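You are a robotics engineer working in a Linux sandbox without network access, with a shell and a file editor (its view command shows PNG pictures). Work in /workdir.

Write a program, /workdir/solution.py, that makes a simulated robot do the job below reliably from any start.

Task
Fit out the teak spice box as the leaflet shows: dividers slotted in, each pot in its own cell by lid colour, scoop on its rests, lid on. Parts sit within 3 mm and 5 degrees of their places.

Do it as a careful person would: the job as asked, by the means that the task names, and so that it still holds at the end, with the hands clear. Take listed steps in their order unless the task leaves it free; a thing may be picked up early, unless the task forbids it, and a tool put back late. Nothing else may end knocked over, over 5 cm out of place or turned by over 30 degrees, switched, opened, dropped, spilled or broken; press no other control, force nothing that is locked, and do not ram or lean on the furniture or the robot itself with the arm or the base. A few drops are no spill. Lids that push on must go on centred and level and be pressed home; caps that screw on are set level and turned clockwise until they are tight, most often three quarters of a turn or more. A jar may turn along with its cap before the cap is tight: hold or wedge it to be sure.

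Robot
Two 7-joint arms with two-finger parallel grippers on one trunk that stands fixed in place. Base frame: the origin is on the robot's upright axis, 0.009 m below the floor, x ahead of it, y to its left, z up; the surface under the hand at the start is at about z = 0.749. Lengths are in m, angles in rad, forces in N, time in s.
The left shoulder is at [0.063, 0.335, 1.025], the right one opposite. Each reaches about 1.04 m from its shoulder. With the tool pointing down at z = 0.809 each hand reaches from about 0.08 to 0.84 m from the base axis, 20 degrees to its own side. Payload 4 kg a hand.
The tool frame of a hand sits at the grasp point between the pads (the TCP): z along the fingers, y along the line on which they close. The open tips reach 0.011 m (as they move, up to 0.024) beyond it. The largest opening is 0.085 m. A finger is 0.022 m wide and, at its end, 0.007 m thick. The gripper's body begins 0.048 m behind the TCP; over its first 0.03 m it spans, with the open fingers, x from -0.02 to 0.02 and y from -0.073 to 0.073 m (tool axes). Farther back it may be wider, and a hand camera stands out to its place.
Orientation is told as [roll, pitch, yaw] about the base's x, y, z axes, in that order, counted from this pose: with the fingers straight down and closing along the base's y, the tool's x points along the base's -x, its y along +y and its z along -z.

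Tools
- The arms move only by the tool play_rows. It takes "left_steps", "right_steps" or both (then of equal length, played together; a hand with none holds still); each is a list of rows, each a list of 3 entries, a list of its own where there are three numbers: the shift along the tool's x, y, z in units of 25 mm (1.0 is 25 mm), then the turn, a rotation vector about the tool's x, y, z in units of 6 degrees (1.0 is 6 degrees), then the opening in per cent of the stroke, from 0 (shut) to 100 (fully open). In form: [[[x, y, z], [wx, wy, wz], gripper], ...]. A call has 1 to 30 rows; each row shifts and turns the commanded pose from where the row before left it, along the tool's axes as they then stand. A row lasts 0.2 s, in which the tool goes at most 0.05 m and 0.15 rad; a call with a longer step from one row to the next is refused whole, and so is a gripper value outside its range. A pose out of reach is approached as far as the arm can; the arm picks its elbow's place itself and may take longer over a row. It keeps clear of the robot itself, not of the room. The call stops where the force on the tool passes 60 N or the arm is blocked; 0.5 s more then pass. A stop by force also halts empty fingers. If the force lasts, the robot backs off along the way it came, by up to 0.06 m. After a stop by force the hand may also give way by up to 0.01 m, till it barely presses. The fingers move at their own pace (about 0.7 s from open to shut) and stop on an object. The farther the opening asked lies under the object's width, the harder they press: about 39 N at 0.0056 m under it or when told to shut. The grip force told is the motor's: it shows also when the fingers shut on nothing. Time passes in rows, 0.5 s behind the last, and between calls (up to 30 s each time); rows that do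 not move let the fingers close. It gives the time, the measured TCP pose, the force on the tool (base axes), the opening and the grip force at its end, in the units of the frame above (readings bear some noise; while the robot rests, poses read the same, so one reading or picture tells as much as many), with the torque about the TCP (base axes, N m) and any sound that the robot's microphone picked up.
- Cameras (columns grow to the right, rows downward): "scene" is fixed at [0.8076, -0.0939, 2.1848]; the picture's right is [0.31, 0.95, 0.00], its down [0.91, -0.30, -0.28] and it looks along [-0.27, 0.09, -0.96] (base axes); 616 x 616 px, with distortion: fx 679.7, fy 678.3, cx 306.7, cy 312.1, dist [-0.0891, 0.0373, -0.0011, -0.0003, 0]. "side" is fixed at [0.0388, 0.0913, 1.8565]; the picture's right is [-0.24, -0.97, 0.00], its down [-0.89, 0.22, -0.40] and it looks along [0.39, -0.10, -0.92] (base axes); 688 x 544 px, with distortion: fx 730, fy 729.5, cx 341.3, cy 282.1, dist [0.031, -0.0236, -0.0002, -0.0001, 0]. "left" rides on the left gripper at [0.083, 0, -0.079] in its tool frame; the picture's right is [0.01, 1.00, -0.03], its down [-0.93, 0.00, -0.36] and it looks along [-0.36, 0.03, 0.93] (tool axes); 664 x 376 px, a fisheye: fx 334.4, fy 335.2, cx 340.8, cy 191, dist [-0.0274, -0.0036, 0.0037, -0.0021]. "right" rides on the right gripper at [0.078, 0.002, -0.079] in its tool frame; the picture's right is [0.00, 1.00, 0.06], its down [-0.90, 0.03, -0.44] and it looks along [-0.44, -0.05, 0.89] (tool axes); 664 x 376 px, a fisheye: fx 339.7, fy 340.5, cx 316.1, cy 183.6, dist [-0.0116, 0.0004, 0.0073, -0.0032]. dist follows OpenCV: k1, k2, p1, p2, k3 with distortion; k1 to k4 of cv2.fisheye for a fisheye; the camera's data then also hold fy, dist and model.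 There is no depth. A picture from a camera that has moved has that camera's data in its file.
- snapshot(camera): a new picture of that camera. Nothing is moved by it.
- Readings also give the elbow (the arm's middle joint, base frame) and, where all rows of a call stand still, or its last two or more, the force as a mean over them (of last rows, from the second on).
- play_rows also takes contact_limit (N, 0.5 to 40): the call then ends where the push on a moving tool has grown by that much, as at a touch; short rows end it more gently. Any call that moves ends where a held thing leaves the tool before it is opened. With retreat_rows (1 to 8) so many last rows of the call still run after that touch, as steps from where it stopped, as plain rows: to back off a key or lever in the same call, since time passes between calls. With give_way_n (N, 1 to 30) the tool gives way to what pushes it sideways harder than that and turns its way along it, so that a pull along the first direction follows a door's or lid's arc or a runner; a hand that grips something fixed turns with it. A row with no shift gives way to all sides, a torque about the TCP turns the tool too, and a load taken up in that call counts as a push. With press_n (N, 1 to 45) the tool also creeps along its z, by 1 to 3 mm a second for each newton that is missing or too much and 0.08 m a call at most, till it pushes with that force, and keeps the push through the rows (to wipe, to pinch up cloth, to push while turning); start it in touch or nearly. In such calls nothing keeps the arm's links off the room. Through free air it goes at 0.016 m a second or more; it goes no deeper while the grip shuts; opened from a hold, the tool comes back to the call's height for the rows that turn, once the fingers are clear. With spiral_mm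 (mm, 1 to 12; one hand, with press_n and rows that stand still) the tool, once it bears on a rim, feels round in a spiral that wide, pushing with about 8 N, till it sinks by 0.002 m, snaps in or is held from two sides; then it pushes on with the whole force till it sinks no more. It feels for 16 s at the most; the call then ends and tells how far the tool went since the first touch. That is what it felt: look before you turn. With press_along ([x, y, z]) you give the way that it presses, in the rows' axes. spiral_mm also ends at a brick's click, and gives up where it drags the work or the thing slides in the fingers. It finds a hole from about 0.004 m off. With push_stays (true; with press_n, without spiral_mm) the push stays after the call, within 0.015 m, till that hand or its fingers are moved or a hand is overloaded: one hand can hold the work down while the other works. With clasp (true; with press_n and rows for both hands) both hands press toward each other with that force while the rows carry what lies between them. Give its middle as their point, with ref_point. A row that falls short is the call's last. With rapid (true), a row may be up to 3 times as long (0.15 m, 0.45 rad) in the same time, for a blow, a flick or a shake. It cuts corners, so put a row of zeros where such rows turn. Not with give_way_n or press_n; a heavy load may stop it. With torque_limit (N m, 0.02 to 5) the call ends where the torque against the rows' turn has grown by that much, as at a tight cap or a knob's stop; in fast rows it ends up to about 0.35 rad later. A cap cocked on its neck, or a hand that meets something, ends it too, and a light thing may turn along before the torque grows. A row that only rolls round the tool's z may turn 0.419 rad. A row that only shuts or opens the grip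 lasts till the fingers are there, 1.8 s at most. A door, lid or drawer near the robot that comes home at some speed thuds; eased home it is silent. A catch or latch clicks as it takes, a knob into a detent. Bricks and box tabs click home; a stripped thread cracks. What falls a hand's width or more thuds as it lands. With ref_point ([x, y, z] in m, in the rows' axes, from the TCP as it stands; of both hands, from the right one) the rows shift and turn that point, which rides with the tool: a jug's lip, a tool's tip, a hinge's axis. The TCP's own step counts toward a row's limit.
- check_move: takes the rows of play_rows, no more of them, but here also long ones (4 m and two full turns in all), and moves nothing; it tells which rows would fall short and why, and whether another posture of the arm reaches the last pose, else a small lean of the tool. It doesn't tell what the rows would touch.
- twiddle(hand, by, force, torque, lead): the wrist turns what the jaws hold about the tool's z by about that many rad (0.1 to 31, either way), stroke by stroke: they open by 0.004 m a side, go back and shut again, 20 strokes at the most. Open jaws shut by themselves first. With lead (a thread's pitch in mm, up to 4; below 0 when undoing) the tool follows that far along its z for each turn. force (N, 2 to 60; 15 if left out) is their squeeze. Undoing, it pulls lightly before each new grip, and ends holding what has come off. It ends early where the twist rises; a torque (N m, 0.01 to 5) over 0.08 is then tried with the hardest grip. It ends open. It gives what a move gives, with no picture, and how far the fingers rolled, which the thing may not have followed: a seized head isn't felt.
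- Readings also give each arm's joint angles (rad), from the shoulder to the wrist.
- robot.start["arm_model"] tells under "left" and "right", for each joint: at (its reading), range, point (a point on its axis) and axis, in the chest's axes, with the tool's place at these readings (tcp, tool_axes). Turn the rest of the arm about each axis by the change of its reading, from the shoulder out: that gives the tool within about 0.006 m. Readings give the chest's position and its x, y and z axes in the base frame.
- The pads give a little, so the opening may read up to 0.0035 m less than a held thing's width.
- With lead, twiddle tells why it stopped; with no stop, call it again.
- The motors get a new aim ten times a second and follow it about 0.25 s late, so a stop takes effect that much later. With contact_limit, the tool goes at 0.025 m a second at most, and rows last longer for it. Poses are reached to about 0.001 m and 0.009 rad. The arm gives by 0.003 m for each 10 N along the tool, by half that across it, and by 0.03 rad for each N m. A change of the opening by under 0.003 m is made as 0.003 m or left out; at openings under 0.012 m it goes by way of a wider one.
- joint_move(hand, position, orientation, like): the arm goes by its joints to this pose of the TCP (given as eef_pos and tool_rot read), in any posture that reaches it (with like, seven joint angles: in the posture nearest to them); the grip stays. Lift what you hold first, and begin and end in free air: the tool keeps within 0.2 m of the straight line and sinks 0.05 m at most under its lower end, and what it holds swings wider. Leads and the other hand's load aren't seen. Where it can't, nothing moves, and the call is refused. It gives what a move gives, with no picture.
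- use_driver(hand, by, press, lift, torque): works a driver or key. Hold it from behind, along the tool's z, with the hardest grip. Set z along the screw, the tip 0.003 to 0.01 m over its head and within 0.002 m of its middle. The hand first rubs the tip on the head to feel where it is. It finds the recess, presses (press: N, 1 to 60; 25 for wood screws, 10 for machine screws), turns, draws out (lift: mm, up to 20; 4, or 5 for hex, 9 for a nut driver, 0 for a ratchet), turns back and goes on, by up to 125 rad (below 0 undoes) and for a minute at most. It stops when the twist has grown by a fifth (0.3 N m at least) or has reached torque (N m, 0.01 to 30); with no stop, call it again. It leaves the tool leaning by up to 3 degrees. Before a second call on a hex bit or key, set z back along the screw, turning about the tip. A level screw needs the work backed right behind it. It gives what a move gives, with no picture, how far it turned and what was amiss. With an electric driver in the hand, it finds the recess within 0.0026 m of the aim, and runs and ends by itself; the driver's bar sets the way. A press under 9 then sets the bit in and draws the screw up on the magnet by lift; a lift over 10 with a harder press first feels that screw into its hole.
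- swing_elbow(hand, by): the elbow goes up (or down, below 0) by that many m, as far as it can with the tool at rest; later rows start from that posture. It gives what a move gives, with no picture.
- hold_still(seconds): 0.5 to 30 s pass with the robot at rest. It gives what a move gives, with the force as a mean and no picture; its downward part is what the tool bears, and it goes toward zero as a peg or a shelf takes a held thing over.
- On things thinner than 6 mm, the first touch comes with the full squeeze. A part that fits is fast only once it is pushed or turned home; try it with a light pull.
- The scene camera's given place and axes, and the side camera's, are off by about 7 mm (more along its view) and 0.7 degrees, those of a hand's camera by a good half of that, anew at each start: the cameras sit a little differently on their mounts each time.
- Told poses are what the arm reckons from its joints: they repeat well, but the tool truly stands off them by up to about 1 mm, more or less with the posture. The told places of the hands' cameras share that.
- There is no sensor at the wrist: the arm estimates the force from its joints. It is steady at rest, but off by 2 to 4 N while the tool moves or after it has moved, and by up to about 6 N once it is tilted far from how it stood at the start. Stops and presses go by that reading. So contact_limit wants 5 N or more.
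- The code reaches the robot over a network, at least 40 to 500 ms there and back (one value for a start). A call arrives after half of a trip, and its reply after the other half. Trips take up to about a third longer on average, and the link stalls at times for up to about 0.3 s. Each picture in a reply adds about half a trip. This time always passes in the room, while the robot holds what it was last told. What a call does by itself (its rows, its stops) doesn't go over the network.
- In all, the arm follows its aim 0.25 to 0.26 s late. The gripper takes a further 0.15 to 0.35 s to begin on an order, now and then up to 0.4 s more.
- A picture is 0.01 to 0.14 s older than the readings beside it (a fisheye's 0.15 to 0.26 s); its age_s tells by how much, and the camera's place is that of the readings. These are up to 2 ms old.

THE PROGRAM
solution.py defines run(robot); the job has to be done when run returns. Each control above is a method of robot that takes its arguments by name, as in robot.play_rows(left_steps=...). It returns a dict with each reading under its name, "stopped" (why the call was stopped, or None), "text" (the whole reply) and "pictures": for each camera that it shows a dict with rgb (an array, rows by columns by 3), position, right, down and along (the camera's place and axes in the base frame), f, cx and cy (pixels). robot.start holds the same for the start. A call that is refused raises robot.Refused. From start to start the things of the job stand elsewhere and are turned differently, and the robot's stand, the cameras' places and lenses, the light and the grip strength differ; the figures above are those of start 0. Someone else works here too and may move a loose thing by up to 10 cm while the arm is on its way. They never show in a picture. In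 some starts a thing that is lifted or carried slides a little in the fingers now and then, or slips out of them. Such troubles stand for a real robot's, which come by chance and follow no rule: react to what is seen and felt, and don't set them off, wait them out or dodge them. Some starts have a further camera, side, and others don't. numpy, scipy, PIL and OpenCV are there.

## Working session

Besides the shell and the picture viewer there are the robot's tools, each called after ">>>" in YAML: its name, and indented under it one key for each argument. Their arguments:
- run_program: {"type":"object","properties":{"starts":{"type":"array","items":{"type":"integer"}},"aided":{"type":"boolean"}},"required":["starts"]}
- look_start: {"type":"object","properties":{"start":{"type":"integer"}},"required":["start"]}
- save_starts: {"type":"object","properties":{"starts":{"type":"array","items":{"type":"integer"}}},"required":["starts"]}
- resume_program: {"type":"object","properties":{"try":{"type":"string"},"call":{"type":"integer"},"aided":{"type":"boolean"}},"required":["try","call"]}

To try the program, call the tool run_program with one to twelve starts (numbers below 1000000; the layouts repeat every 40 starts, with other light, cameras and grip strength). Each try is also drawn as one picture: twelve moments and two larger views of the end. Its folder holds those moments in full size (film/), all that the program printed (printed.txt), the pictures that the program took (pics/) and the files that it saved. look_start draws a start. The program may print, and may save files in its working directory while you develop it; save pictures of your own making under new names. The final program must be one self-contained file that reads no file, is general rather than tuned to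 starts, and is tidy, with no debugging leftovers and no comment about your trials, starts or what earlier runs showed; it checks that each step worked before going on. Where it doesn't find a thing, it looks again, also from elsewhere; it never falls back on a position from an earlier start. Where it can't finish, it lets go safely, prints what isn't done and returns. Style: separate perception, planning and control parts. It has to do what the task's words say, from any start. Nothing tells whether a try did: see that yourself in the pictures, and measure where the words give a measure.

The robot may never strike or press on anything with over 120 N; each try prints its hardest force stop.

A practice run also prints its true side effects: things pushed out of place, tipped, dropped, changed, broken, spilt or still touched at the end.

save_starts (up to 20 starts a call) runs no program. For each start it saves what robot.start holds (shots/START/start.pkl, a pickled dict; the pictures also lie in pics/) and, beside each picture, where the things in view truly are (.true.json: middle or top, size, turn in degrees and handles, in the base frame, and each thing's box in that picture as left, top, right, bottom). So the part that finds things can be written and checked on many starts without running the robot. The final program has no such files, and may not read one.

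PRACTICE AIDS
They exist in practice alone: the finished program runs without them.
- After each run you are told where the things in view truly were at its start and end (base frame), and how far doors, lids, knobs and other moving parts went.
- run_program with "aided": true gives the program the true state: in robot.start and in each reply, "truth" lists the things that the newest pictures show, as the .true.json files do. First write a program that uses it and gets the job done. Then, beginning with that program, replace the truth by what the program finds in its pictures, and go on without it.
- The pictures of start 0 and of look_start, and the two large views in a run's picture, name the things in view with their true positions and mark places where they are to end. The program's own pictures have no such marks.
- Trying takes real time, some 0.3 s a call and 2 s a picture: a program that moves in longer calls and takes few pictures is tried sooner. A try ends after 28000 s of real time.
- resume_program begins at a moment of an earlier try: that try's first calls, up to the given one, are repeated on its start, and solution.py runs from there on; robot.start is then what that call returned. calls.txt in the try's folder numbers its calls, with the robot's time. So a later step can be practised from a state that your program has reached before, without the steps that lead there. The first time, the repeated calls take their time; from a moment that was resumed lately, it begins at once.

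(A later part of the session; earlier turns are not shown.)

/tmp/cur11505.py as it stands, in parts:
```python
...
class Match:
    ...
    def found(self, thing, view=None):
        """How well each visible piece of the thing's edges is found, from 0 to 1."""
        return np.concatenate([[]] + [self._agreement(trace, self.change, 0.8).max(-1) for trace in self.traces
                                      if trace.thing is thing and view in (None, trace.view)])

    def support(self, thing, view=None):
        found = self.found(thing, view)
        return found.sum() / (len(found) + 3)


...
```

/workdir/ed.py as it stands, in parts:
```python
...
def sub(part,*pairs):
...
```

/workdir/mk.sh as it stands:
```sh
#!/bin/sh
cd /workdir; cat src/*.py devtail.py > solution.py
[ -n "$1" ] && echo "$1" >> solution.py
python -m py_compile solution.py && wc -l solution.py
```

```bash
cd /workdir && cat src/e_scene.py src/f_reach.py
```

```text
# ======================================================================================
# Perception: the things on the table
# ======================================================================================

TABLE_GUESS = 0.742
SURE = {BOX: 0.48, POT: 0.48, SHORT: 0.6, LONG: 0.6, SCOOP: 0.48, LID: 0.5, LEAFLET: 0.65}     # least support


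@dataclass
class Rests:
    """Ways in which a part may lie: any of the heights over the table (mm) with any of the rolls and pitches."""
    heights: tuple
    rolls: tuple = (0,)
    pitches: tuple = (0,)

    def poses(self, part, table):
        for height, roll, pitch in itertools.product(self.heights, self.rolls, self.pitches):
            laid = replace(part, frame=turned(pitch * DEG * EX) @ turned(roll * DEG * EY))
            yield replace(part, frame=raised(laid.frame, table + height * MM - laid.lowest()))


@dataclass
class Search:
    """How a shape is sought."""
    rests: list
    turns: np.ndarray       # about the upright, in degrees
    play: tuple             # what is left to the fit: shift (mm), turn and tilt (degrees)
    tries: int              # how many guesses are fitted
    least: float            # the merit that a find needs
    sides: tuple = (0,)     # rolls that look alike from afar


LAID_OUT = {
    POT: Search([Rests([10])], np.zeros(1), ((2, 2, 3), 4, 6), 4, 0.56),
    SCOOP: Search([Rests([6, 13])], np.arange(0, 360, 2), ((2, 5, 2), 1, (2, 10)), 6, 0.5),
    LID: Search([Rests([8])], np.arange(-45, 45, 3), (2.5, 1, 0.8), 4, 0.52),
    **dict.fromkeys(DIVIDERS, Search([Rests([8])], np.arange(-45, 45, 1.2), ((2, 5, 2), 1, (1, 2)), 4, 0.62))}
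FALLEN = {
    POT: Search([Rests((1, 10, 20, 30, 41, 53, 66), (0, 25, 48, 70, 90, 110, 132, 155, 180))],
                np.arange(0, 360, 10), ((2.5, 2.5, 4), 5, 8), 44, 0.56, (0, 180)),
    SCOOP: Search([Rests(range(-2, 76, 8), (0,), range(-24, 25, 8))],
                  np.arange(0, 360, 4), ((2, 5, 3), 2, (3, 10)), 19, 0.52),
    LID: Search([Rests((0, 8, 18, 29, 40), (-5, 0, 5), range(-15, 16, 5))],
                np.arange(-45, 45, 2.5), ((3, 3, 4), 1, 2), 12, 0.55),
    **dict.fromkeys(DIVIDERS, Search(
        [Rests((0, 8, 16, 28, 40), range(0, 180, 30)), Rests((2, 10, 22, 40), (0, 90), (-9, -4, 4, 9)),
         Rests((2, 10), (60, 90, 120), (-19, -14, 14, 19)), Rests((22, 50, 64), (90,))],
        np.arange(-90, 90, 2.5), ((2.5, 6, 4), 1.2, (2, 10)), 30, 0.6, (0, 180)))}
APART = {POT: 0.025, LID: 0.05, SCOOP: (0.008, 0.03), SHORT: (0.005, 0.06), LONG: (0.005, 0.06)}


def resting_play(thing, shift, turn, tilt):
    """The freedom of a thing that lies on something, in level axes through its middle or a standing pot's top."""
    pivot = thing.core()[-1] if thing.shape is POT and is_standing(thing) else thing.middle
    level = pose(pivot, rotation(heading(np.cross(thing.frame[:3, 1], EZ)) * EZ))
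    return Play([thing], shift, (*np.broadcast_to(tilt, 2), turn), pivot=inverse(thing.frame) @ level)


def is_standing(part):
    return lean(part.frame) < 25 * DEG


def find_box(views, centre, half):
    """The box as the best of the views shows it, its size still rough; or None."""
    found = []
    for view in views:
        chart = Chart([view], centre, half, 3 * MM)
        guesses = [next(chart.sweep(Thing(BOX, pose(TABLE_GUESS * EZ), scale), np.arange(-36, 37, 3) * DEG, 1, 0.03))
                   for scale in np.arange(0.82, 1.08, 0.035)]
        score, box = max(guesses, key=lambda guess: guess[0])
        if fit([box], [view], [Play([box], (4, 4, 2), (0, 0, 1.5), 0.02)]).support(box) > SURE[BOX]:
            found.append((score, box))
    return max(found, key=lambda guess: guess[0])[1] if found else None


def calibrate(box, views):
    """Fits the box and its size together with how each camera really sits. Gives the cameras' corrections, or None."""
    mounts = {camera: Play([view for view in views if view.camera == camera], (4, 4, 15), 0.5)
              for camera in sorted({view.camera for view in views})}
    plays = [Play([box], 15, (0.02, 0.02, 3), 0.05), *mounts.values()]
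    for view in views:
        told = view.frame
        fit([box], [view], [Play([view], (7, 7, 12), 0.5)], reach=round(8 / length(view.eye - box.middle)))
        plays.append(Play([view], 0.3, 0.05))
        plays[-1].used[:6] = difference(inverse(told) @ view.frame, pose()) / plays[-1].spread[:6]
    for _ in range(2):
        match = fit([box], views, plays, reach=3)
    strays = [length(play.used) for play in plays[1 + len(mounts):]]
    if min(match.support(box, view) for view in views) < 0.8 * SURE[BOX] or max(strays) > 8:
        return None
    return {camera: nudged(pose(), play.used * play.spread) for camera, play in mounts.items()}


def name_colours(colours):
    """Gives each colour a lid colour of its own. Also tells how far the worst one is off."""
    colours, known = np.array(colours), np.array(list(LID_COLOURS.values()), float)
    if len(colours) > 8:
        colours = (colours - colours.mean(0)) / colours.std(0) * known.std(0) + known.mean(0)
    gaps = colours[:, None] - known
    costs = length(gaps - 0.6 * gaps.mean(-1, keepdims=True))
    rows, columns = linear_sum_assignment(costs ** 2)
    return [list(LID_COLOURS)[column] for column in columns], costs[rows, columns].max()


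def colour_at(points, views, others=Solids()):
    """The colour that the views mostly show at the points, or None. Brighter views may hold glare and count less."""
    seen = [(view, view.sees(points, others)) for view in views if len(points)]
    enough = max([6] + [mask.sum() for _, mask in seen]) / 2
    found = [np.median(view.colours(view.pixels(points[mask])), 0) for view, mask in seen if mask.sum() > enough]
    return np.mean(sorted(found, key=min)[:(len(found) + 1) // 2], 0) if found else None


def shades(pot):
    """Its lid's colour as it was seen, perhaps with glare, and as such lids mostly look."""
    return tuple(pot.colour), LID_COLOURS[pot.label]


def is_another(pot, colour):
    """Whether the colour seen on its lid shows that this is not the pot it was taken for."""
    return colour is not None and is_standing(pot) and all(shade_gap(colour, shade) > 55 for shade in shades(pot))


def spread_out(things, distance):
    """The things, less those within the distance of an earlier one."""
    kept = []
    for thing in things:
        if all(length((thing.middle - other.middle)[:2]) > distance for other in kept):
            kept.append(thing)
    return kept


class Scene:
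    """What is known of the box, the leaflet and the parts."""

    def __init__(self, box):
        self.box, self.leaflet, self.parts, self.places = box, None, [], []
        self.left_edge = box.middle[1] + 0.67
        self.lost = []          # pots that were known and are missing now
        self.homes = []         # the parts as they were laid out
        self.bumps = Solids()   # where the fingers met something unknown

    @property
    def table(self):
        return self.box.frame[2, 3]

    def others(self, thing=None):
        return [other for other in (self.box, self.leaflet, *self.parts) if other not in (None, thing)]

    def tall_things(self):
        """The leaflet, and the wall that runs along the table's left edge."""
        edge = max([self.left_edge] + [part.middle[1] + 0.024 for part in self.parts])
        wall = Solids([block((-2000, 2000), (0, 100), (0, 2000))]).placed(pose(edge * EY))
        return wall + solids_of(filter(None, [self.leaflet]))

    def fixtures(self):
        """All that the fingers have to keep clear of besides the box and the parts."""
        holders = [HOLDERS[home.shape].placed(home.frame, home.scale) for home in self.homes
                   if home.shape in HOLDERS and is_standing(home)]
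        return sum(holders, self.tall_things() + self.bumps)

    def free_level(self):
        """A height that is clear of the filled box and of all parts."""
        tops = [part.solids().skin()[:, 2].max() + 0.006 for part in self.parts]
        return max(tops + [self.table + (FLOOR + POT_HEIGHT) * self.box.scale * MM + 0.012])

    def part_at(self, place):
        return next((part for part in self.parts if place.has(part, self.box)), None)

    def empty_places(self):
        return [place for place in self.places if not self.part_at(place)]

    def loose(self):
        seated = [self.part_at(place) for place in self.places]
        return [part for part in self.parts if part not in seated]

    def of_shape(self, shape):
        return [part for part in self.parts if part.shape is shape]

    def missing(self):
        return {shape: count - len(self.of_shape(shape)) for shape, count in KIT.items()
                if count > len(self.of_shape(shape))}

    def is_in_box(self, part):
        return bool((np.abs(carry(inverse(self.box.frame), part.middle)[:2]) < 0.122 * self.box.scale).all())

    def is_on_rests(self, part):
        """Whether this is the scoop and lies on its rests, though perhaps rolled or shifted along them."""
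        core = carry(inverse(self.box.frame), part.core()) / (self.box.scale * MM)
        off_line = length(core[:, ::2] - [TROUGH_X, SCOOP_AXIS_Z]).max()
        return part.shape is SCOOP and off_line < 5 and core[0, 1] < core[-1, 1]

    def move_box(self, frame, held=None):
        """Takes the box to be at the frame, with all that lies in it."""
        for part in self.parts:
            if part is not held and self.is_in_box(part):
                part.frame = frame @ inverse(self.box.frame) @ part.frame
        self.box.frame = frame

    def box_with_dividers(self):
        """The box as one thing with the top edges of its dividers."""
        edges, solids = [BOX.edges], BOX.solids
        for place in (place for place in self.places if place.shape in DIVIDERS):
            frame = twins(pose(np.multiply(place.position, MM)), place.shape)[0]
            tops = place.shape.edges[place.shape.edges[:, 2] > (DIVIDER_HEIGHT - 1) * MM]
            edges.append(np.c_[carry(frame, tops[:, :3]), tops[:, 3:] @ frame[:3, :3].T])
            solids += place.shape.solids.placed(frame)
        return replace(self.box, shape=replace(BOX, edges=np.vstack(edges), solids=solids))

    def find_leaflet(self, views):
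        chart = Chart(views, self.box.middle + 0.25 * EX, (0.3, 0.48), 3 * MM)
        standing = Thing(LEAFLET, pose((self.table + 5 * MM) * EZ, rotation(-60 * DEG * EY)), 1.0)
        for _, leaflet in chart.sweep(standing, np.arange(-36, 37, 2) * DEG, 4, (0.015, 0.03)):
            if fit([leaflet], views, [Play([leaflet], 6, 2, 0.005)], reach=16).support(leaflet) > SURE[LEAFLET]:
                self.leaflet = leaflet
                return True
        return False

    def read_leaflet(self, view):
        """The lid colours of the filled box in the leaflet: rows from the back, each from the right; or None."""
        lids = [np.array([146.4, -74.0, 0]) + np.array([[-12.41, 1.86], [1.86, 13.92], [0, 0]]) @ cell
                for cell in itertools.product(range(3), range(4))]
        spots = [self.leaflet.points(lid + ring(1.5, 0, 8)[:, :3] / MM) for lid in lids]
        if not view.sees(np.vstack(spots)).all():
            return None
        names, worst = name_colours([colour_at(spot, [view]) for spot in spots])
        return names if worst < 50 else None

    def track(self, thing, views, shift=(2.5, 2.5, 0.5)):
        """Brings a resting thing's pose up to date. Tells whether it is there; None if the views don't show."""
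        trial, others = replace(thing), self.others(thing)
        tilt = {POT: 1.5, SHORT: (0.3, 1.5), LONG: (0.3, 1.5), SCOOP: (1, 5), LID: 0.3, BOX: 0.02}[thing.shape]
        if thing.shape is POT:
            fit([trial], views, [resting_play(trial, shift, 1.0, 2.0)], others, reach=16)
            if lean(trial.frame) < 2.5 * DEG:
                trial.frame, tilt = pose(trial.middle - POT_HEIGHT / 2 * trial.scale * MM * EZ), 0.05
        trials = [trial.rolled(roll * DEG) for roll in ((0, 12, -12, 28, -28) if thing.shape is SCOOP else (0,))]
        match, trial = max(((fit([one], views, [resting_play(one, shift, 1.0, tilt)], others, reach=16), one)
                            for one in trials), key=lambda found: found[0].support(found[1]))
        if len(match.found(trial)) < 12:
            return None
        may_be_swapped = thing.shape is POT and not self.is_in_box(thing)
        colour = colour_at(trial.swatch(), views, solids_of(others)) if may_be_swapped else None
        if match.support(trial) < 0.9 * SURE[thing.shape] or is_another(thing, colour):
            return False
        if thing is self.box:
            self.move_box(trial.frame)
        thing.frame = trial.frame
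        return True

    def seek_box(self, views, held=None):
        chart = Chart(views, self.box.middle, 0.34, 3 * MM)
        for _, box in chart.sweep(self.box, np.arange(-45, 46, 3) * DEG, 3, 0.03):
            before = self.box.frame
            if fit([box], views, [Play([box], (4, 4, 0.3), (0, 0, 1.5))]).support(box) > 0.6 * SURE[BOX]:
                self.move_box(box.frame, held)
                if self.track(self.box, views, (2.5, 2.5, 0.2)):
                    return True
                self.move_box(before, held)
        return False

    def review(self, views, centre, radius):
        """Brings the box and the loose parts round the centre up to date. Tells whether the box was seen."""
        box_seen = self.track(self.box, views, (2.5, 2.5, 0.2))
        if box_seen is False:
            box_seen = self.seek_box(views)
        for part in self.loose():
            if length((part.middle - centre)[:2]) < radius and self.track(part, views) is False:
                self.lose(part)
        return bool(box_seen)

    def lose(self, part):
        self.parts.remove(part)
        if part.shape is POT:
            self.lost.append(part)

    def seek(self, shapes, chart, searches):
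        """Adds the missing parts of the shapes that the chart shows."""
        for shape in filter(self.missing().get, shapes):
            for merit, part in self.finds(shape, chart, searches[shape]):
                if shape in self.missing() and merit > searches[shape].least and not self.clashes(part):
                    self._add(part, chart.views)

    def leads(self, shape, chart):
        """What on the chart deserves a closer look for a missing part of the shape."""
        search = FALLEN[shape]
        likely = [part for merit, part in self.finds(shape, chart, search) if merit > search.least - 0.08]
        return spread_out(likely, 0.05)[:self.missing()[shape] + 1]

    def finds(self, shape, chart, search):
        """What on the chart may be a missing part of the shape, the likeliest first: a list of (merit, part)."""
        known, wanted, tried, found = solids_of(self.others()), self.missing()[shape], [], []
        for _, part in sorted(self._guesses(chart, shape, search), key=lambda guess: -guess[0]):
            alike = sum(length(part.middle - middle) < 20 * MM and abs(lean(part.frame) - angle) < 15 * DEG
< truncated lines 296-314 >
...DEG
                yield from chart.sweep(part, turns, KIT[shape] + 5, APART[shape], self._palette(shape))

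    def _examine(self, part, views, search, known):
        """Fits a guess, and gives its support less what speaks against it."""
        match = fit([part], views, [resting_play(part, *search.play)], self.others(), 12)
        colour, palette = colour_at(part.swatch(), views, known), self._palette(part.shape)
        strange = 0.0 if not palette else 0.6 if colour is None else 1 - likeness(colour, palette)
        expected = {SHORT: 160, LONG: 160, SCOOP: 60 * len(views)}.get(part.shape, 80)
        hidden = max(0.0, 1 - len(match.found(part)) / expected)
        sunk = part.lowest() < self.table - 3 * MM
        part.info = (round(match.support(part), 2), len(match.found(part)), round(float(strange), 1))
        return match.support(part) - 0.12 * strange - 0.4 * hidden - 0.2 * sunk + 0.02 * is_standing(part), part

    def clashes(self, part, known=None):
        """Whether the part would lie within the things that are known."""
        known = (known or solids_of(self.others())).near(part.middle, 0.15)
        least = 12 * MM if part.shape is POT else 1.5 * MM
        return any((known.distance(part.core() + up * MM * part.frame[:3, 2]) < least).mean() > 0.35
                   for up in ((-9, 0, 9) if part.shape in DIVIDERS else (0,)))

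    def _add(self, part, views):
        self.parts.append(part)
        if part.shape is not POT:
            return
        colour = colour_at(part.swatch(), views, solids_of(self.others()))
        part.colour = np.full(3, 128.0) if colour is None else colour
        if len(self.of_shape(POT) + self.lost) > KIT[POT]:
            old = min(self.lost,
                      key=lambda old: 5 * shade_gap(part.colour, old.colour) + length(part.colour - old.colour))
            self.lost.remove(old)
            if not is_another(replace(old, frame=part.frame), colour):
                part.colour = old.colour
        pots = self.of_shape(POT) + self.lost
        for pot, name in zip(pots, name_colours([pot.colour for pot in pots])[0]):
            pot.label = name


# ======================================================================================
# Planning: reach and paths
# ======================================================================================

def pointing_down(yaw, pitch=0.0):
    return rotation(yaw * EZ) @ rotation(pitch * EY) @ FINGERS_DOWN


def gap_between(points, others):
    return length(points[:, None] - others).min()


class Reach:
    """Where one arm works at ease, judged by its joint angles with the elbow up.

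    A rack hangs on the wall beside the left shoulder, so that arm leans its elbow inward and stays behind a fence.
    """

    def __init__(self, start, side):
        model = start["arm_model"][side]
        self.sign, self.elbow_in = (1, 24 * DEG) if side == "left" else (-1, 0.0)
        self.points, self.axes = np.add(model["point"], start["chest position"]), unit(np.array(model["axis"]))
        self.angles = np.array(model["at"])
        self.tool = pose(np.add(model["tcp"], start["chest position"]), tool_axes(start[side + "_tool_rot"]))
        self.shoulder = self.points[1]
        self.upper, self.fore, self.hand = length(np.diff([*self.points[1::2], self.tool[:3, 3]], axis=0))
        self.limits = np.array(model["range"])[:, 1]
        self.nearest = length(self.upper * EX + self.fore * rotation(self.limits[3] * EZ)[:, 0]) + 0.012
        self.farthest = self.upper + self.fore - 0.012
        self.fence = np.array([0.55, self.shoulder[1] - 0.015])

    def fence_by(self, box):
        """Sets the fence's corner by the box, which tells where in the room the robot stands."""
        self.fence = np.array([box.middle[0] - 0.19, max(box.middle[1] + 0.385, self.fence[1])])

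    def overhang(self, point):
        if self.sign < 0:
            return -1.0
        return point[1] - self.fence[1] - np.clip(point[0] - self.fence[0], 0, 0.17)

    def wrist(self, frame):
        return frame[:3, 3] - self.hand * frame[:3, 2]

    def bearing(self, point):
        return heading(point - self.shoulder)

    def margin(self, frame):
        span = length(self.wrist(frame) - self.shoulder)
        return min(span - self.nearest, self.farthest - span)

    def _elbow_axes(self, frame):
        """Toward the wrist, and square to that upward and inward."""
        ahead = unit(self.wrist(frame) - self.shoulder)
        inward = unit(np.cross(ahead, EZ))
        return np.array([ahead, np.cross(inward, ahead), self.sign * inward])

    def _links(self, frame):
        """The upper arm and the forearm, with the elbow where it belongs."""
        axes = self._elbow_axes(frame)
        span = np.clip(length(self.wrist(frame) - self.shoulder), self.nearest, self.farthest)
        along = (span ** 2 + self.upper ** 2 - self.fore ** 2) / (2 * span)
        off = math.sqrt(self.upper ** 2 - along ** 2)
        upper = np.array([along, off * math.cos(self.elbow_in), off * math.sin(self.elbow_in)]) @ axes
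        return np.array([upper, span * axes[0] - upper])

    def skeleton(self, frame, elbow=None):
        """Points along the arm, the hand and its camera."""
        elbow = self.shoulder + self._links(frame)[0] if elbow is None else elbow
        corners = [self.shoulder, elbow, self.wrist(frame), *carry(frame, [(0, 0, -0.03), (0.08, 0, -0.09)])]
        return np.vstack([np.linspace(first, second, 8) for first, second in zip(corners, corners[1:])])

    def joints(self, frame):
        links = unit(self._links(frame))
        bend = swing(*links)
        upper, fore = (np.c_[np.cross(unit(bend), link), unit(bend), link] for link in links)
        first, last = (Rotation.from_matrix(turn).as_euler("ZYZ")
                       for turn in (upper, fore.T @ frame[:3, :3] * [-1, -1, 1]))
        return np.r_[first, length(bend), last] * [-self.sign, 1, self.sign, 1, self.sign, 1, self.sign]

    def spare(self, frame):
        """How far each joint stays from its end."""
        return self.limits - np.abs(self.joints(frame))

    def strain(self, frame):
        """0 at ease, about 1 close to a joint's end or in an awkward posture, infinite out of reach."""
        margin, wrist = self.margin(frame), self.wrist(frame)
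        overhang, other_shoulder = self.overhang(wrist), self.shoulder * [1, -1, 1]
        crowding = max(0.24 - length((wrist - other_shoulder)[:2]), 0.19 - length(wrist[:2]))
        if margin < 0 or overhang > 0.005 or crowding > 0:
            return math.inf
        joints = self.joints(frame)
        spare = self.limits - np.abs(joints)
        forward = joints[1] * math.cos(self.sign * joints[0] + self.bearing(wrist))
        troubles = [1 - margin / 0.04, 1.3 - spare[5] / 0.25, 1.3 - spare[6] / 0.55, 1.5 - joints[5] / 0.2,
                    1 - forward / 0.12, 0.5 + overhang / 0.03, 1 + crowding / 0.05]
        return (np.maximum(troubles, 0) ** 2).sum() if spare.min() > 0.03 else math.inf

    def _forward(self, angles):
        """The tool's frame at the joint angles, with the places and axes of the joints."""
        chain, points, axes = pose(), [], []
        for point, axis, change in zip(self.points, self.axes, angles - self.angles):
            points.append(carry(chain, point))
            axes.append(chain[:3, :3] @ axis)
            chain = chain @ pose(point) @ turned(axis * change) @ pose(-point)
        return chain @ self.tool, np.array(points), np.array(axes)

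    def easy_stretch(self, angles, frames):
        """How many of the frames the arm follows, moving its joints the least, before its elbow has drifted off."""
        for count, frame in enumerate(frames):
            for share in (0.4, 1.0, 1.0):
                tool, points, axes = self._forward(angles)
                jacobian = np.c_[np.cross(axes, tool[:3, 3] - points), axes].T
                angles = angles + share * np.linalg.lstsq(jacobian, difference(frame, tool), rcond=1e-3)[0]
            _, upward, inward = self._elbow_axes(frame) @ (points[3] - self.shoulder)
            drift = (math.atan2(inward, upward) - self.elbow_in) / DEG
            spare = (self.limits - np.abs(angles)).min()
            cramped = min(spare, angles[5]) < 0 or (abs(drift) > 5 and (spare < 0.05 or angles[5] < 0.25))
            if abs(drift) > 32 or cramped or (drift < -5 and self.overhang(points[3]) > 0):
                return count
        return len(frames)

    def split(self, frame):
        """The tool's yaw, counted within the wrist's range, and its lean as a rotation vector in the yawed axes."""
        slant, bearing = swing(-EZ, frame[:3, 2]), self.bearing(self.wrist(frame))
        yaw = heading(-rotation(-slant) @ frame[:3, 0])
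        return (yaw - bearing) % (-2 * math.pi) + bearing, rotation(-yaw * EZ) @ slant

    def drawn_in(self, frame, slack=0.005, over_fence=0.005):
        """The frame, shifted level until the wrist gets there and is behind the fence."""
        frame = pose(-max(self.overhang(self.wrist(frame)) - over_fence, 0) * EY) @ frame
        wrist = self.wrist(frame) - self.shoulder
        span = np.clip(length(wrist), self.nearest - slack, self.farthest + slack)
        level = wrist * [1, 1, 0]
        return pose(unit(level) * math.sqrt(max(span ** 2 - wrist[2] ** 2, 1e-4)) - level) @ frame

    def path(self, start, goal, step):
        """Frames from start to goal, at most a step apart, that set off and arrive softly."""
        first, last = (np.hstack([frame[:3, 3], *self.split(frame)]) for frame in (start, goal))
        change = last - first
        if separation(start, goal)[1] < 0.6:
            change[3] = math.remainder(change[3], 2 * math.pi)
        even = max(length(change[:3]) / step, (abs(change[3]) + length(change[4:])) / 0.13, 1.0)
        count = math.ceil(even) + (4 if even > 2 else 2)
        speeds = np.minimum(np.minimum(np.arange(1, count + 1), np.arange(count, 0, -1)), 3)
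        shares = np.cumsum(speeds) / speeds.sum()
        frames = [pose(state[:3], rotation(state[3] * EZ) @ rotation(state[4:]) @ FINGERS_DOWN)
                  for state in first + np.outer(shares, change)]
        is_long = length(change[:2]) > 0.15 or length(change[3:]) > 0.5
        if is_long and self._hardship(frames) > 1:
            arc = self._arc(start, goal, shares)
            frames = arc if self._hardship(arc) + 1 < self._hardship(frames) else frames
        return [self.drawn_in(frame) for frame in frames[:-1]] + [self.drawn_in(goal, 0.011, 0.03)]

    def _hardship(self, frames):
        return sum(min(self.strain(frame), 3) for frame in frames[::2])

    def _arc(self, start, goal, shares):
        """The frames at these shares of a way on which all joints turn evenly, lifted where that way sags."""
        first, last = self.joints(start), self.joints(goal)
        errors = [difference(end, self._forward(joints)[0]) for end, joints in ((start, first), (goal, last))]
        frames = [nudged(self._forward(first + share * (last - first))[0], np.dot((1 - share, share), errors))
                  for share in shares]
        heights = start[2, 3] + shares * (goal - start)[2, 3]
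        return [at_height(frame, max(frame[2, 3], height)) for frame, height in zip(frames, heights)]

    def clear_way(self, start, goal, skin, level, obstacles):
        """Both frames, raised so that on the way the skin (points in the tool's frame) clears level and obstacles."""
        for least in level + np.arange(0, 0.26, 0.02):
            ends = [raised(frame, max(0.0, least - carry(frame, skin)[:, 2].min())) for frame in (start, goal)]
            swept = np.array([carry(frame, skin) for frame in [ends[0], *self.path(*ends, 0.03)]])
            rooms = obstacles.distance(swept).reshape(swept.shape[:2]).min(1)
            if swept[..., 2].min() > level - 0.004 and rooms.min() > 0.7 * min(rooms[0], rooms[-1], 0.04):
                break
        return ends

    def parked(self):
        """High above the table, out of the other arm's way."""
        axes = rotation(-55 * DEG * EY) @ pointing_down(-math.pi)
        return pose(self.shoulder + [0.41, -0.04, 0.46] + self.hand * axes[:, 2], axes)


def facing(mount, target, distance, axes):
    """The tool's frame, with these axes, whose camera looks at the target."""
    sight = mount[:3, :3] @ unit(np.array([0, -0.05, 1]))
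    return pose(target - axes @ (mount[:3, 3] + distance * sight), axes)


def looking(reach, mount, target, distance, axes, obstacles):
    """A frame that faces the target, swung about it and drawn back as far as reach and obstacles demand."""
    hinge, best = unit(np.cross(EZ, target - reach.shoulder)), (4.0, reach.parked())
    changes = itertools.product(range(-54, 55, 3), range(0, 37, 6), range(-60, 61, 30), (0, 0.08, 0.16))
    for out, inward, spin, back in sorted(changes, key=lambda change: length(np.multiply(change, (1, 1, 0.8, 400)))):
        turn = rotation((out * hinge + reach.sign * inward * EX) * DEG) @ rotation(spin * DEG * EZ)
        frame = facing(mount, target, distance + back, turn @ axes)
        strain = reach.strain(frame) + 0.8 * (reach.margin(frame) < 0.025)
        if strain < best[0] and obstacles.near(frame[:3, 3], 0.2).distance(carry(frame, OPEN_HAND)).min() > 0.025:
            best = (strain, frame)
        if best[0] < 0.8:
            break
    return best[1]


def watch_post(reach, mount, now, load, worker, worker_skeleton, obstacles):
    """A frame that faces the other hand's load from the side, as squarely to that hand's pads as there is room for."""
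    options, target, screen = [], load.middle, WRIST_SOLIDS.placed(worker)
    for azimuth, pitch, distance in itertools.product(range(15, 166, 15), (-30, -18, -5, 8), (0.32, 0.39, 0.48)):
        frame = facing(mount, target, distance, pointing_down((reach.sign * azimuth - 180) * DEG, pitch * DEG))
        eye = carry(frame, mount[:3, 3])
        sight = unit(target - eye)
        cost = 8 * distance - 2 * abs(sight @ worker[:3, 1]) - sight[2] + 3 * screen.hide(eye, load.core(), 0.01).mean()
        for roll in range(-90, 91, 45):
            axes = rotation(roll * DEG * sight) @ frame[:3, :3]
            options.append((cost + abs(roll) / 120, facing(mount, target, distance, axes)))
    best = (math.inf, reach.parked())
    for cost, frame in sorted(options, key=lambda option: option[0]):
        if cost >= best[0]:
            break
        troubles = [(0.25 - gap_between(reach.skeleton(frame), worker_skeleton)) / 0.035,
                    (0.46 - length(reach.wrist(frame) - reach.shoulder)) / 0.08]
        cost += 3 * reach.strain(frame) + (np.maximum(troubles, 0) ** 2).sum() + 0.4 * separation(frame, now)[1]
        if cost < best[0] and obstacles.near(frame[:3, 3], 0.2).distance(carry(frame, OPEN_HAND)).min() > 0.04:
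            best = (cost, frame)
    return best[1]
```

```bash
cd /workdir && cat src/g_plan.py src/h_hand.py
```

```text
# ======================================================================================
# Planning: places and grasps
# ======================================================================================

HANDOVER_COST = 3.0
HANDOVER_GAP = 8 * MM       # between the part and each open finger
HANDOVER_RUN = 0.1          # of the straight way by which a hand comes and goes
ROUND_ABOUT = {POT: EZ, SCOOP: EY}


@dataclass(eq=False)
class Place:
    """Where a part belongs in the box, and how far above that it starts to enter (mm at scale 1)."""
    shape: Shape
    position: tuple
    entry: float
    title: str
    label: str = ""
    drop: float = 0.0       # how far above it the fingers have to let go

    def frame(self, box):
        return pose(box.points(self.position), box.frame[:3, :3])

    def hover(self, scale):
        """How far above it a part is held while it is lined up."""
        return (POT_HEIGHT if self.shape is POT else self.entry) * scale * MM + 0.012

    def suits(self, part):
        return part.shape is self.shape and part.label == self.label

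    def has(self, part, box):
        """Whether the part sits here."""
        if not self.suits(part):
            return False
        if self.shape is SCOOP:
            home, aside, turn = replace(part, frame=self.frame(box)), 2.5, 3.5
        else:       # once these are down in their places, walls hold them closer than pictures tell
            home, aside, turn = replace(part, frame=nearest_twin(self.frame(box), part)), 4, 8
        change = difference(part.frame, home.frame)
        corners = self.shape.edges[:, :3] / MM
        rise = np.abs(part.points(corners) - home.points(corners))[:, 2].max()
        return length(change[:2]) < aside * MM and rise < 6 * MM and length(change[3:]) < turn * DEG


def places(colours):
    """The leaflet's steps in their order."""
    shorts = [Place(SHORT, (GRID_X, y, FLOOR), RIM - FLOOR, f"{name} short divider")
              for name, y in (("right", -PITCH), ("middle", 0), ("left", PITCH))]
    longs = [Place(LONG, (GRID_X + x, 0, FLOOR), RIM - FLOOR, f"{name} long divider")
             for name, x in (("back", PITCH / 2), ("front", -PITCH / 2))]
    pots = [Place(POT, (GRID_X + (1 - row) * PITCH, (column - 1.5) * PITCH, FLOOR), RIM - FLOOR, f"{name} pot", name)
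            for (row, column), name in zip(itertools.product(range(3), range(4)), colours)]
    return shorts + longs + pots + [Place(SCOOP, (TROUGH_X, 0, SCOOP_AXIS_Z), 8, "scoop", drop=5 * MM),
                                    Place(LID, (0, 0, LEDGE), RIM - LEDGE, "lid")]


def twins(frame, shape):
    """The poses in which a part of the shape goes into a place. The scoop can be turned upright once it is there."""
    turns = {POT: range(0, 360, 15), SHORT: (90, 270), SCOOP: range(0, 360, 10)}.get(shape, (0, 180))
    return [frame @ turned(turn * DEG * ROUND_ABOUT.get(shape, EZ)) for turn in turns]


def nearest_twin(frame, part):
    if part.shape in ROUND_ABOUT:
        axes, axis = part.frame[:3, :3], ROUND_ABOUT[part.shape]
        return pose(frame[:3, 3], rotation(swing(axes @ axis, frame[:3, :3] @ axis)) @ axes)
    return min(twins(frame, part.shape), key=lambda twin: separation(twin, part.frame)[1])


@dataclass
class Grip:
    """A spot on a part for the finger tips (mm at scale 1). The hand comes down its z and closes along its y."""
    cost: float
    spot: np.ndarray
    width: float
    most_tilt: int
    spins: tuple = (0, 180)


def grips(shape):
    if shape is LID:
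        return [Grip(0, pose((KNOB_TOP - 21) * EZ), 2 * KNOB_RADIUS, 30, range(0, 360, 30))]
    if shape is POT:
        side, ends = turned(90 * DEG * EY), turned(90 * DEG * EY) @ turned(90 * DEG * EZ)
        return [Grip(0, pose((POT_HEIGHT - 16) * EZ), 2 * CAP_RADIUS, 50, (0,)),
                Grip(0, pose((-12, 0, 17)) @ side, 2 * POT_RADIUS, 30),
                Grip(0, pose(22 * EZ) @ turned(math.pi * EY), 2 * POT_RADIUS, 40, (0,)),
                Grip(3, pose((-10, 0, POT_HEIGHT / 2)) @ ends, POT_HEIGHT, 0)]

    def across(height, along, roll, depth):
        return pose((0, along, height)) @ turned(roll * DEG * EY) @ pose(-depth * EZ) @ turned(90 * DEG * EZ)

    if shape is SCOOP:
        return [Grip(abs(along + 5) / 20 + abs(roll) / 40 + spin / 90,
                     across(0, along, roll, 4.5), 2 * HANDLE_RADIUS, 20, (spin,))
                for along, roll, spin in itertools.product((-5, 3, -20, 54), range(-180, 180, 10), (0, 180))]
    alongs = (0, 10, -10, 18, -18, 21, -21, 31, -31, 48, -48)
    by_faces = [Grip((along / 22) ** 2 + (2 - depth) / 12, across(15, along, roll, depth), 2 * DIVIDER_HALF, 40)
                for along, roll, depth in itertools.product(alongs, (0, 180), (2, -3, -6))]
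    by_edges = [Grip((along / 30) ** 2 + (5 - depth) / 2, across(15, along, roll, depth), DIVIDER_HEIGHT, 0)
                for along, roll, depth in itertools.product(alongs, (90, 270), (5, 2.5, 1.5))]
    return by_faces + by_edges


@dataclass
class Hold:
    """The tool's frame in a part's, and the part's width between the fingers."""
    cost: float
    frame: np.ndarray
    width: float


@functools.cache
def holds(shape, scale):
    """All ways to hold a part of the shape, the best first."""
    found = []
    for grip in grips(shape):
        spot, width = pose(grip.spot[:3, 3] * scale * MM, grip.spot[:3, :3]), grip.width * scale * MM
        for spin, tilt in itertools.product(grip.spins, range(-grip.most_tilt, grip.most_tilt + 1, 10)):
            axes = pointing_down(spin * DEG, tilt * DEG)
            tips = 8 * MM * abs(math.sin(tilt * DEG)) * EZ + 6 * MM * axes[:, 2] * [1, 1, 0]
            frame = spot @ pose(tips - tip_reach(width) * axes[:, 2], axes)
            found.append(Hold(grip.cost + (tilt / 35) ** 2, frame, width))
    return sorted(found, key=lambda hold: hold.cost)


@functools.cache
def finger_skin(opening):
    return finger_solids(opening).skin()


def backed_off(frame, distance):
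    """The tool's frame drawn back as nearly upward as the planes of its pads allow."""
    return pose(distance * unit(EZ - frame[2, 1] * frame[:3, 1])) @ frame


@dataclass
class Stance:
    """A frame of one hand's tool at a part, with the gap that each finger leaves to it when open."""
    cost: float
    side: str = ""
    hold: Hold = None
    frame: np.ndarray = None
    gap: float = 0.0


@dataclass
class Transfer:
    """A part's way from where it lies to a goal. If it changes hands, the meeting is its frame at that moment."""
    cost: float
    part: Thing = None
    take: Stance = None
    put: Stance = None
    meeting: np.ndarray = None


class GraspPlanner:
    """Chooses how one hand takes a part and puts it down, by the arm's ease and the room round the fingers."""

    GAPS = np.array([12, 9, 6, 4, 2.5]) * MM
    LIFT = 0.09
    WRIST = WRIST_SOLIDS.skin()

    def __init__(self, scene, part, side, reach):
        self.part, self.side, self.reach = part, side, reach
        self.obstacles = solids_of(scene.others(part)) + scene.fixtures()
        on_table = part.lowest() < scene.table + 4 * MM and part.middle[2] < scene.table + 13 * MM
        self.ground = scene.table + (0 if on_table else MAT) + (1.5 * MM if part.shape is SCOOP else 0)
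        self.holds = holds(part.shape, part.scale)

    def improve(self, best, goals, surcharge):
        """A transfer by this hand to one of the goals that costs less than the best so far, or else that one."""
        for hold in self.holds:
            cost = hold.cost + surcharge
            if cost >= best.cost:
                break
            put = self.put(hold, goals, best.cost - cost)
            if put.frame is None:
                continue
            take = self.take(hold, best.cost - cost - put.cost, put.frame)
            if cost + take.cost + put.cost < best.cost:
                best = Transfer(cost + take.cost + put.cost, self.part, take, put)
        return best

    def put(self, hold, goals, limit=math.inf):
        frames = np.reshape(goals, (-1, 4, 4)) @ hold.frame
        if self.part.shape is SCOOP:        # only upright pads get close enough to its rests
            frames = frames[np.abs(frames[:, 2, 1]) < 0.05]
        return self._best_stance(hold, [(0, frame) for frame in frames], limit, 3.5 * MM, None)

    def take(self, hold, limit=math.inf, onward=None):
        """The best stance for a hold. A leaning divider may be taken askew, as the fingers set it right."""
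        part = self.part
        starts = twins(part.frame, POT) if part.shape is POT else [part.frame]
        options = [(0, start @ hold.frame) for start in starts]
        if part.shape in DIVIDERS and abs(part.frame[2, 0] * part.frame[2, 2]) > 0.05:
            square = options[0][1]
            tips = pose(carry(square, (tip_reach(hold.width) - 0.004) * EZ))
            options += [((skew / 14) ** 2, tips @ turned(skew * DEG * part.frame[:3, 1]) @ inverse(tips) @ square)
                        for skew in (-28, -19, -10, 10, 19, 28)]
        return self._best_stance(hold, options, limit, 6 * MM, onward)

    def _best_stance(self, hold, options, limit, wanted_room, onward):
        best = Stance(math.inf)
        efforts = [(skew + self._effort(frame, onward), skew, frame) for skew, frame in options]
        for effort, skew, frame in sorted(efforts, key=lambda item: item[0]):
            if not effort < min(best.cost, limit):
                break
            obstacles = self.obstacles + self.part.solids() if skew else self.obstacles
            room, gap = self._room(frame, hold.width, wanted_room, obstacles)
            cost = effort + 8 * max(0.0, 1 - room / wanted_room) ** 2 if room > -MM else math.inf
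            if cost < best.cost:
                best = Stance(cost, self.side, hold, frame, gap)
        return best

    def _effort(self, frame, onward):
        if frame[2, 2] > -0.45:
            return math.inf
        reach, yaw = self.reach, self.reach.split(frame)[0]
        roll = yaw - reach.bearing(reach.wrist(frame)) + math.pi
        spin = 0.0 if onward is None else yaw - reach.split(onward)[0]
        strain = max(reach.strain(frame), reach.strain(raised(frame, self.LIFT)))
        toward_partner = max(0.0, reach.sign * frame[1, 2])
        return 2 * strain + 0.1 * roll ** 2 + 0.04 * spin ** 2 + (1 + frame[2, 2]) + 2 * toward_partner

    def _room(self, frame, width, wanted, obstacles):
        """The least room on either side of the fingers, with the gap that makes it largest."""
        best, wrist = (-math.inf, 0.0), carry(frame, self.WRIST)
        around = min(obstacles.near(frame[:3, 3], 0.2).distance(wrist).min(),
                     wrist[:, 2].min() - self.ground - 0.015) / 2
        close = obstacles.near(frame[:3, 3], 0.08)
        sinking = tip_reach(width) * frame[2, 2]
        for gap in self.GAPS[(self.GAPS <= 2 * wanted) & (width + 2 * self.GAPS < STROKE)]:
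            skin = carry(frame, finger_skin(width + 2 * gap))
            lowest = skin[:, 2].min() + sinking - tip_reach(width + 2 * gap) * frame[2, 2]
            if best[0] < min(gap, wanted, around) and lowest > self.ground - 0.6 * MM:
                best = max(best, (min(gap, around, close.distance(skin).min()), gap))
        return best


def hands_fit(first, second):
    """Whether two hands can share a part with these holds, and each draw back from it."""
    relative = inverse(first.frame) @ second.frame
    bodies = np.array([(0, 0, -0.065), (0, 0, -0.12), (0.075, 0, -0.09)])
    if gap_between(bodies, carry(relative, bodies)) < 0.1:
        return False
    solids = WRIST_SOLIDS + finger_solids(first.width + 2 * HANDOVER_GAP)
    fingers, wrist = carry(relative, finger_skin(second.width + 2 * HANDOVER_GAP)), carry(relative, GraspPlanner.WRIST)
    shifts = [0 * EZ, 0.02 * EZ, 0.04 * EZ, -0.02 * relative[:3, 2], -0.04 * relative[:3, 2]]
    return all(solids.distance(fingers + shift).min() > 0.008 and solids.distance(wrist + shift).min() > 0.014
               for shift in shifts)


def best_meeting(planners, stances, level):
    """Where above the level a part is passed between the hands most easily: (cost, the part's frame)."""
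    part, tools = planners[0].part, [stance.hold.frame for stance in stances]
    across = unit(sum(planner.reach.sign * tool[:3, 2] for planner, tool in zip(planners, tools)))
    centred = turned(swing(across + 1e-6, -EY)) @ pose(-(tools[0] + tools[1])[:3, 3] / 2)
    skin = np.vstack([part.shape.solids.skin() * part.scale] + [carry(tool, OPEN_HAND) for tool in tools])
    best = (math.inf, None)
    for spin, yaw, roll in itertools.product(range(0, 360, 15), (0, -25, 25), (0, -20, 20)):
        frame = pose(0.44 * EX) @ turned(np.array([roll, 0, yaw]) * DEG) @ turned(spin * DEG * EY) @ centred
        frame = raised(frame, level - carry(frame, skin)[:, 2].min())
        if all((frame @ tool)[2, 2] < 0.1 for tool in tools):
            cost = sum(planner.reach.strain(frame @ tool @ pose(back * EZ)) + (frame @ tool)[2, 2] / 2 + 0.5
                       for planner, tool in zip(planners, tools) for back in (0, -HANDOVER_RUN))
            best = min(best, (cost + (abs(yaw) + abs(roll)) / 100, frame), key=lambda option: option[0])
    return best


def improve_by_handover(best, giver, taker, goals, level):
    """A transfer in which the part changes hands in the air, if that costs less than the best so far."""
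    takes = [stance for stance in map(giver.take, giver.holds) if stance.hold]
    puts = [stance for stance in (taker.put(hold, goals) for hold in taker.holds if takes) if stance.hold]
    if giver.part.shape is POT:
        puts = [replace(put, hold=replace(put.hold, frame=turned(spin * DEG * EZ) @ put.hold.frame))
                for put in puts for spin in range(0, 360, 90)]
    pairs = sorted(((HANDOVER_COST + take.cost + take.hold.cost + put.cost + put.hold.cost, take, put)
                    for take, put in itertools.product(takes, puts)), key=lambda pair: pair[0])
    fitting = (pair for pair in pairs if pair[0] < best.cost and hands_fit(pair[1].hold, pair[2].hold))
    for cost, take, put in itertools.islice(fitting, 24):
        strain, meeting = best_meeting((giver, taker), (take, put), level)
        if cost + strain < best.cost:
            best = Transfer(cost + strain, giver.part, take, put, meeting)
    return best


def plan_transfer(scene, reaches, parts, goals):
    """The easiest way to bring one of the parts to one of the goals, or None."""
    planners = [[GraspPlanner(scene, part, side, reach) for side, reach in reaches.items()] for part in parts]
    crossings = [(1.2 * (planner.reach.sign * (planner.part.middle - scene.box.middle)[1] < 0), planner)
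                 for planner in itertools.chain(*planners)]
    best = Transfer(math.inf)
    for crossing, planner in sorted(crossings, key=lambda item: item[0]):
        best = planner.improve(best, goals, crossing)
    for pair in planners:
        is_settled = best.cost <= HANDOVER_COST or (best.part and is_standing(best.part))
        if pair[0].part.shape in (POT, *DIVIDERS) and not is_settled:
            for giver, taker in itertools.permutations(pair):
                best = improve_by_handover(best, giver, taker, goals, scene.table + 0.12)
    return best if best.part else None


def plan_touch(scene, reaches, parts, goals):
    """A transfer that stays where it is: the easiest upright hold on a part that lies about at a goal."""
    planners = [GraspPlanner(scene, part, side, reach) for part in parts for side, reach in reaches.items()]
    best = Transfer(math.inf)
    for planner in planners:
        for hold in planner.holds:
            stance = planner.put(hold, goals[:1], best.cost)
            cost = stance.cost + hold.cost + 10 * abs(hold.frame[2, 0])
            if cost < best.cost:
                best = Transfer(cost, planner.part, stance, stance)
    return best if best.part else None


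def parts_for(scene, place):
    """The parts to choose from next. What lies in the way to the place comes first, then what has fallen on the box."""
    seat = twins(place.frame(scene.box), place.shape)[0]
    way = solids_of(Thing(place.shape, raised(seat, height), scene.box.scale) for height in (0, 0.025, 0.05))
    suitable = [part for part in scene.loose() if place.suits(part)]
    strangers = [part for part in scene.loose()
                 if part not in suitable and way.distance(part.solids().skin()).min() < 0]
    return strangers[:1] or [part for part in suitable if scene.is_in_box(part)] or suitable


def spare_places(scene, part):
    """Free places where such parts were laid out: the part's poses standing there, then lying there as it does now."""
    others = solids_of(scene.others())
    free = [home for home in scene.homes if home.shape is part.shape and lean(home.frame) < 3 * DEG
            and others.distance(home.solids().skin()).min() > 0]
    standing = [twin for home in free for twin in twins(home.frame, part.shape)]
    foot = np.r_[part.middle[:2], part.lowest()]
    lying = [pose([*home.middle[:2], home.lowest()], rotation(turn * DEG * EZ)) @ pose(-foot) @ part.frame
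             for home in free for turn in range(0, 360, 30) if part.shape is POT]
    return standing, lying


def refuge_for(scene, transfer, reach):
    """A frame at which the hand that puts the part could set it down instead."""
    put = transfer.put
    spare = GraspPlanner(scene, transfer.part, put.side, reach).put(put.hold, spare_places(scene, transfer.part)[0])
    return (spare if spare.hold else put).frame


# ======================================================================================
# Control: one hand
# ======================================================================================

class Hand:
    """Moves one arm by tool frames, and keeps its readings and its camera's calibration."""

    def __init__(self, robot, side, readings):
        self.robot, self.side, self.readings = robot, side, readings
        self.reach = Reach(robot.start, side)
        self.sign = self.reach.sign
        self.mount = inverse(self.frame) @ camera_frame(robot.start["pictures"][side])
        self.correction = pose()
        self.partner = None
        self.level, self.obstacles = 0.0, Solids()      # what long moves keep above and clear of
        self.opening = min(self.width, STROKE)

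    @property
    def frame(self):
        return pose(self.readings[self.side + "_eef_pos"], tool_axes(self.readings[self.side + "_tool_rot"]))

    @property
    def width(self):
        return self.readings[self.side + "_width"]

    @property
    def elbow(self):
        return np.array(self.readings[self.side + "_elbow"])

    @property
    def is_gripping(self):
        return self.opening < self.width - 0.003

    def holds(self, width):
        return self.opening < width and -0.0039 < self.width - width < 0.003

    def skeleton(self):
        return self.reach.skeleton(self.frame, self.elbow)

    def fingers(self):
        return finger_solids(self.width).placed(self.frame)

    def arm(self):
        """The gripper's body, the wrist and the forearm."""
        elbow, wrist = self.elbow, self.reach.wrist(self.frame)
        forearm = drum(50, 0, length(wrist - elbow) / MM, pose(elbow, rotation(swing(EZ, wrist - elbow))))
        return WRIST_SOLIDS.placed(self.frame) + Solids([forearm])

    def play(self, frames, **options):
        """Goes through the frames, a row each. Returns why the robot stopped early, or None."""
        rows, before = [], self.frame
        for frame in frames:
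            step = inverse(before) @ frame
            shift, turn = step[:3, 3], rotation_vector(step)
            parts = max(1, math.ceil(length(shift) / 0.049), math.ceil(length(turn) / 0.148))
            rows += [[(rotation(-turn * part / parts) @ shift / parts / 0.025).tolist(),
                      (turn / parts / (6 * DEG)).tolist(), 100 * self.opening / STROKE] for part in range(parts)]
            before = frame
        for first in range(0, len(rows), 30):
            try:
                reply = self.robot.play_rows(**{self.side + "_steps": rows[first:first + 30]}, **options)
            except self.robot.Refused as refusal:
                return str(refusal)
            self.readings.update(reply)
            if reply["stopped"]:
                return reply["stopped"]
        return None

    def move(self, *goals, step=0.045, rest=0, **options):
        frames = [self.frame]
        for goal in goals:
            frames += self.reach.path(frames[-1], goal, step)
        return self.play(frames[1:] + frames[-1:] * rest, **options)

    def grip(self, opening):
        self.opening = float(np.clip(opening, 0, STROKE))
        self.play([self.frame] * 2)

    def squeeze(self, width):
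        self.grip(width - 0.008)

    def unwind(self, goal):
        """Goes by the joints to a frame in free air, with the elbow where it belongs and the wrist in mid range."""
        angles = Rotation.from_matrix(goal[:3, :3] @ FINGERS_DOWN).as_euler("xyz")
        try:
            self.readings.update(self.robot.joint_move(hand=self.side, position=goal[:3, 3].tolist(),
                                                       orientation=angles.tolist(),
                                                       like=self.reach.joints(goal).tolist()))
        except self.robot.Refused:
            self.move(goal)

    def easy_stretch(self, frames):
        return self.reach.easy_stretch(np.array(self.readings[self.side + "_joint angles"]), frames)

    def is_at(self, frame, tolerance=0.008):
        shift, turn = separation(self.frame, frame)
        return shift < tolerance and turn < 5 * tolerance

    def faces(self, point):
        local = carry(inverse(self.frame @ self.mount), point)
        return length(local) < 0.55 and unit(local)[2] > math.cos(14 * DEG)

    def fly(self, goal, load=np.zeros((0, 3)), step=0.045, right_of_way=True):
        """Goes over everything, with the points of its load, to the goal or as low over it as that height allows."""
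        skin = np.vstack([OPEN_HAND, finger_solids(self.width).skin()[::5], load])
        first, last = self.reach.clear_way(self.frame, goal, skin, self.level, self.obstacles)
        frames = self.reach.path(first, last, step)
        if len(load) and self.easy_stretch(frames) < len(frames):
            first, last = raised(first, 0.04), raised(last, 0.04)
        stopped = None if self.is_at(first, 0.004) else self.move(first, step=0.03)
        return stopped or self.travel(last, step, right_of_way)

    def travel(self, goal, step, right_of_way):
        """A long move through free air. The other hand makes way, and the elbow is brought back as it drifts."""
        frames = self.reach.path(self.frame, goal, step)
        swept = np.vstack([self.reach.skeleton(frame) for frame in frames[::-2]])
        if right_of_way and not self.partner.is_gripping and gap_between(swept, self.partner.skeleton()) < 0.16:
            self.partner.park()
        for _ in range(5):
            easy = self.easy_stretch(frames)
            if easy == len(frames):
                break
            stopped = self.move(frames[easy - 1], step=step) if easy > 2 else None
            if stopped:
                return stopped
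            self.unwind(next((frame for frame in frames[easy:] if self.reach.spare(frame).min() > 0.06), goal))
            frames = self.reach.path(self.frame, goal, step)
        return self.play(frames + frames[-1:] * 2)

    def go_empty(self, goal, right_of_way=True):
        self.opening = STROKE
        if not self.is_at(goal):
            self.fly(goal, right_of_way=right_of_way)
        if not self.is_at(goal) and self.is_at(at_height(goal, self.frame[2, 3]), 0.02):
            self.move(goal, rest=2)
        if not self.is_at(goal, 0.02):
            self.unwind(goal)

    def park(self):
        self.go_empty(self.reach.parked(), right_of_way=False)
```

```bash
cd /workdir && cat ed.py && python - <<'E'
from ed import sub
sub('e', "        part.info = (round(match.support(part), 2), len(match.found(part)), round(float(strange), 1))\n", "")
E
./mk.sh; grep -n "WRIST_SOLIDS =\|OPEN_HAND =\|^POT_\|^CAP_\|def tip_reach" -A4 src/b_shapes.py | head -60
```

```text
import glob
def sub(part,*pairs):
    p=glob.glob(f'/workdir/src/{part}_*.py')[0] if len(part)==1 else '/workdir/'+part; s=open(p).read()
    for a,b in zip(pairs[::2],pairs[1::2]):
        if isinstance(a,tuple):
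            assert s.count(a[0])==1,(part,a[0],s.count(a[0])); i=s.index(a[0]); j=s.index(a[1],i+1) if a[1] else len(s); s=s[:i]+b+s[j:]
        else:
            assert s.count(a)==1,(part,a,s.count(a)); s=s.replace(a,b)
    open(p,'w').write(s)
2425 solution.py
11:POT_HEIGHT, POT_RADIUS, CAP_FOOT, CAP_RADIUS = 63.0, 26.0, 44.9, 20.25
12-DIVIDER_HEIGHT, DIVIDER_HALF = 30.0, 2.65
13-HANDLE_RADIUS, BOWL_RADIUS = 6.5, 11.15
14-LID_HEIGHT, KNOB_TOP, KNOB_RADIUS = 48.0, 73.5, 13.2
15-MAT = 7.8 * MM                  # thickness of the mats on which the parts wait
--
222:def tip_reach(opening):
223-    """How far the finger tips stand beyond the TCP; they swing on links."""
224-    return math.sqrt(0.0575 ** 2 - (opening / 2 - 0.0057) ** 2) - 0.033
225-
226-
--
236:WRIST_SOLIDS = Solids([block((-20, 20), (-73, 73), (-78, -48)), drum(45, -330, -78),
237-                       block((40, 105), (-25, 25), (-115, -65))])
238:OPEN_HAND = (WRIST_SOLIDS + finger_solids(STROKE)).skin()[::3]
```

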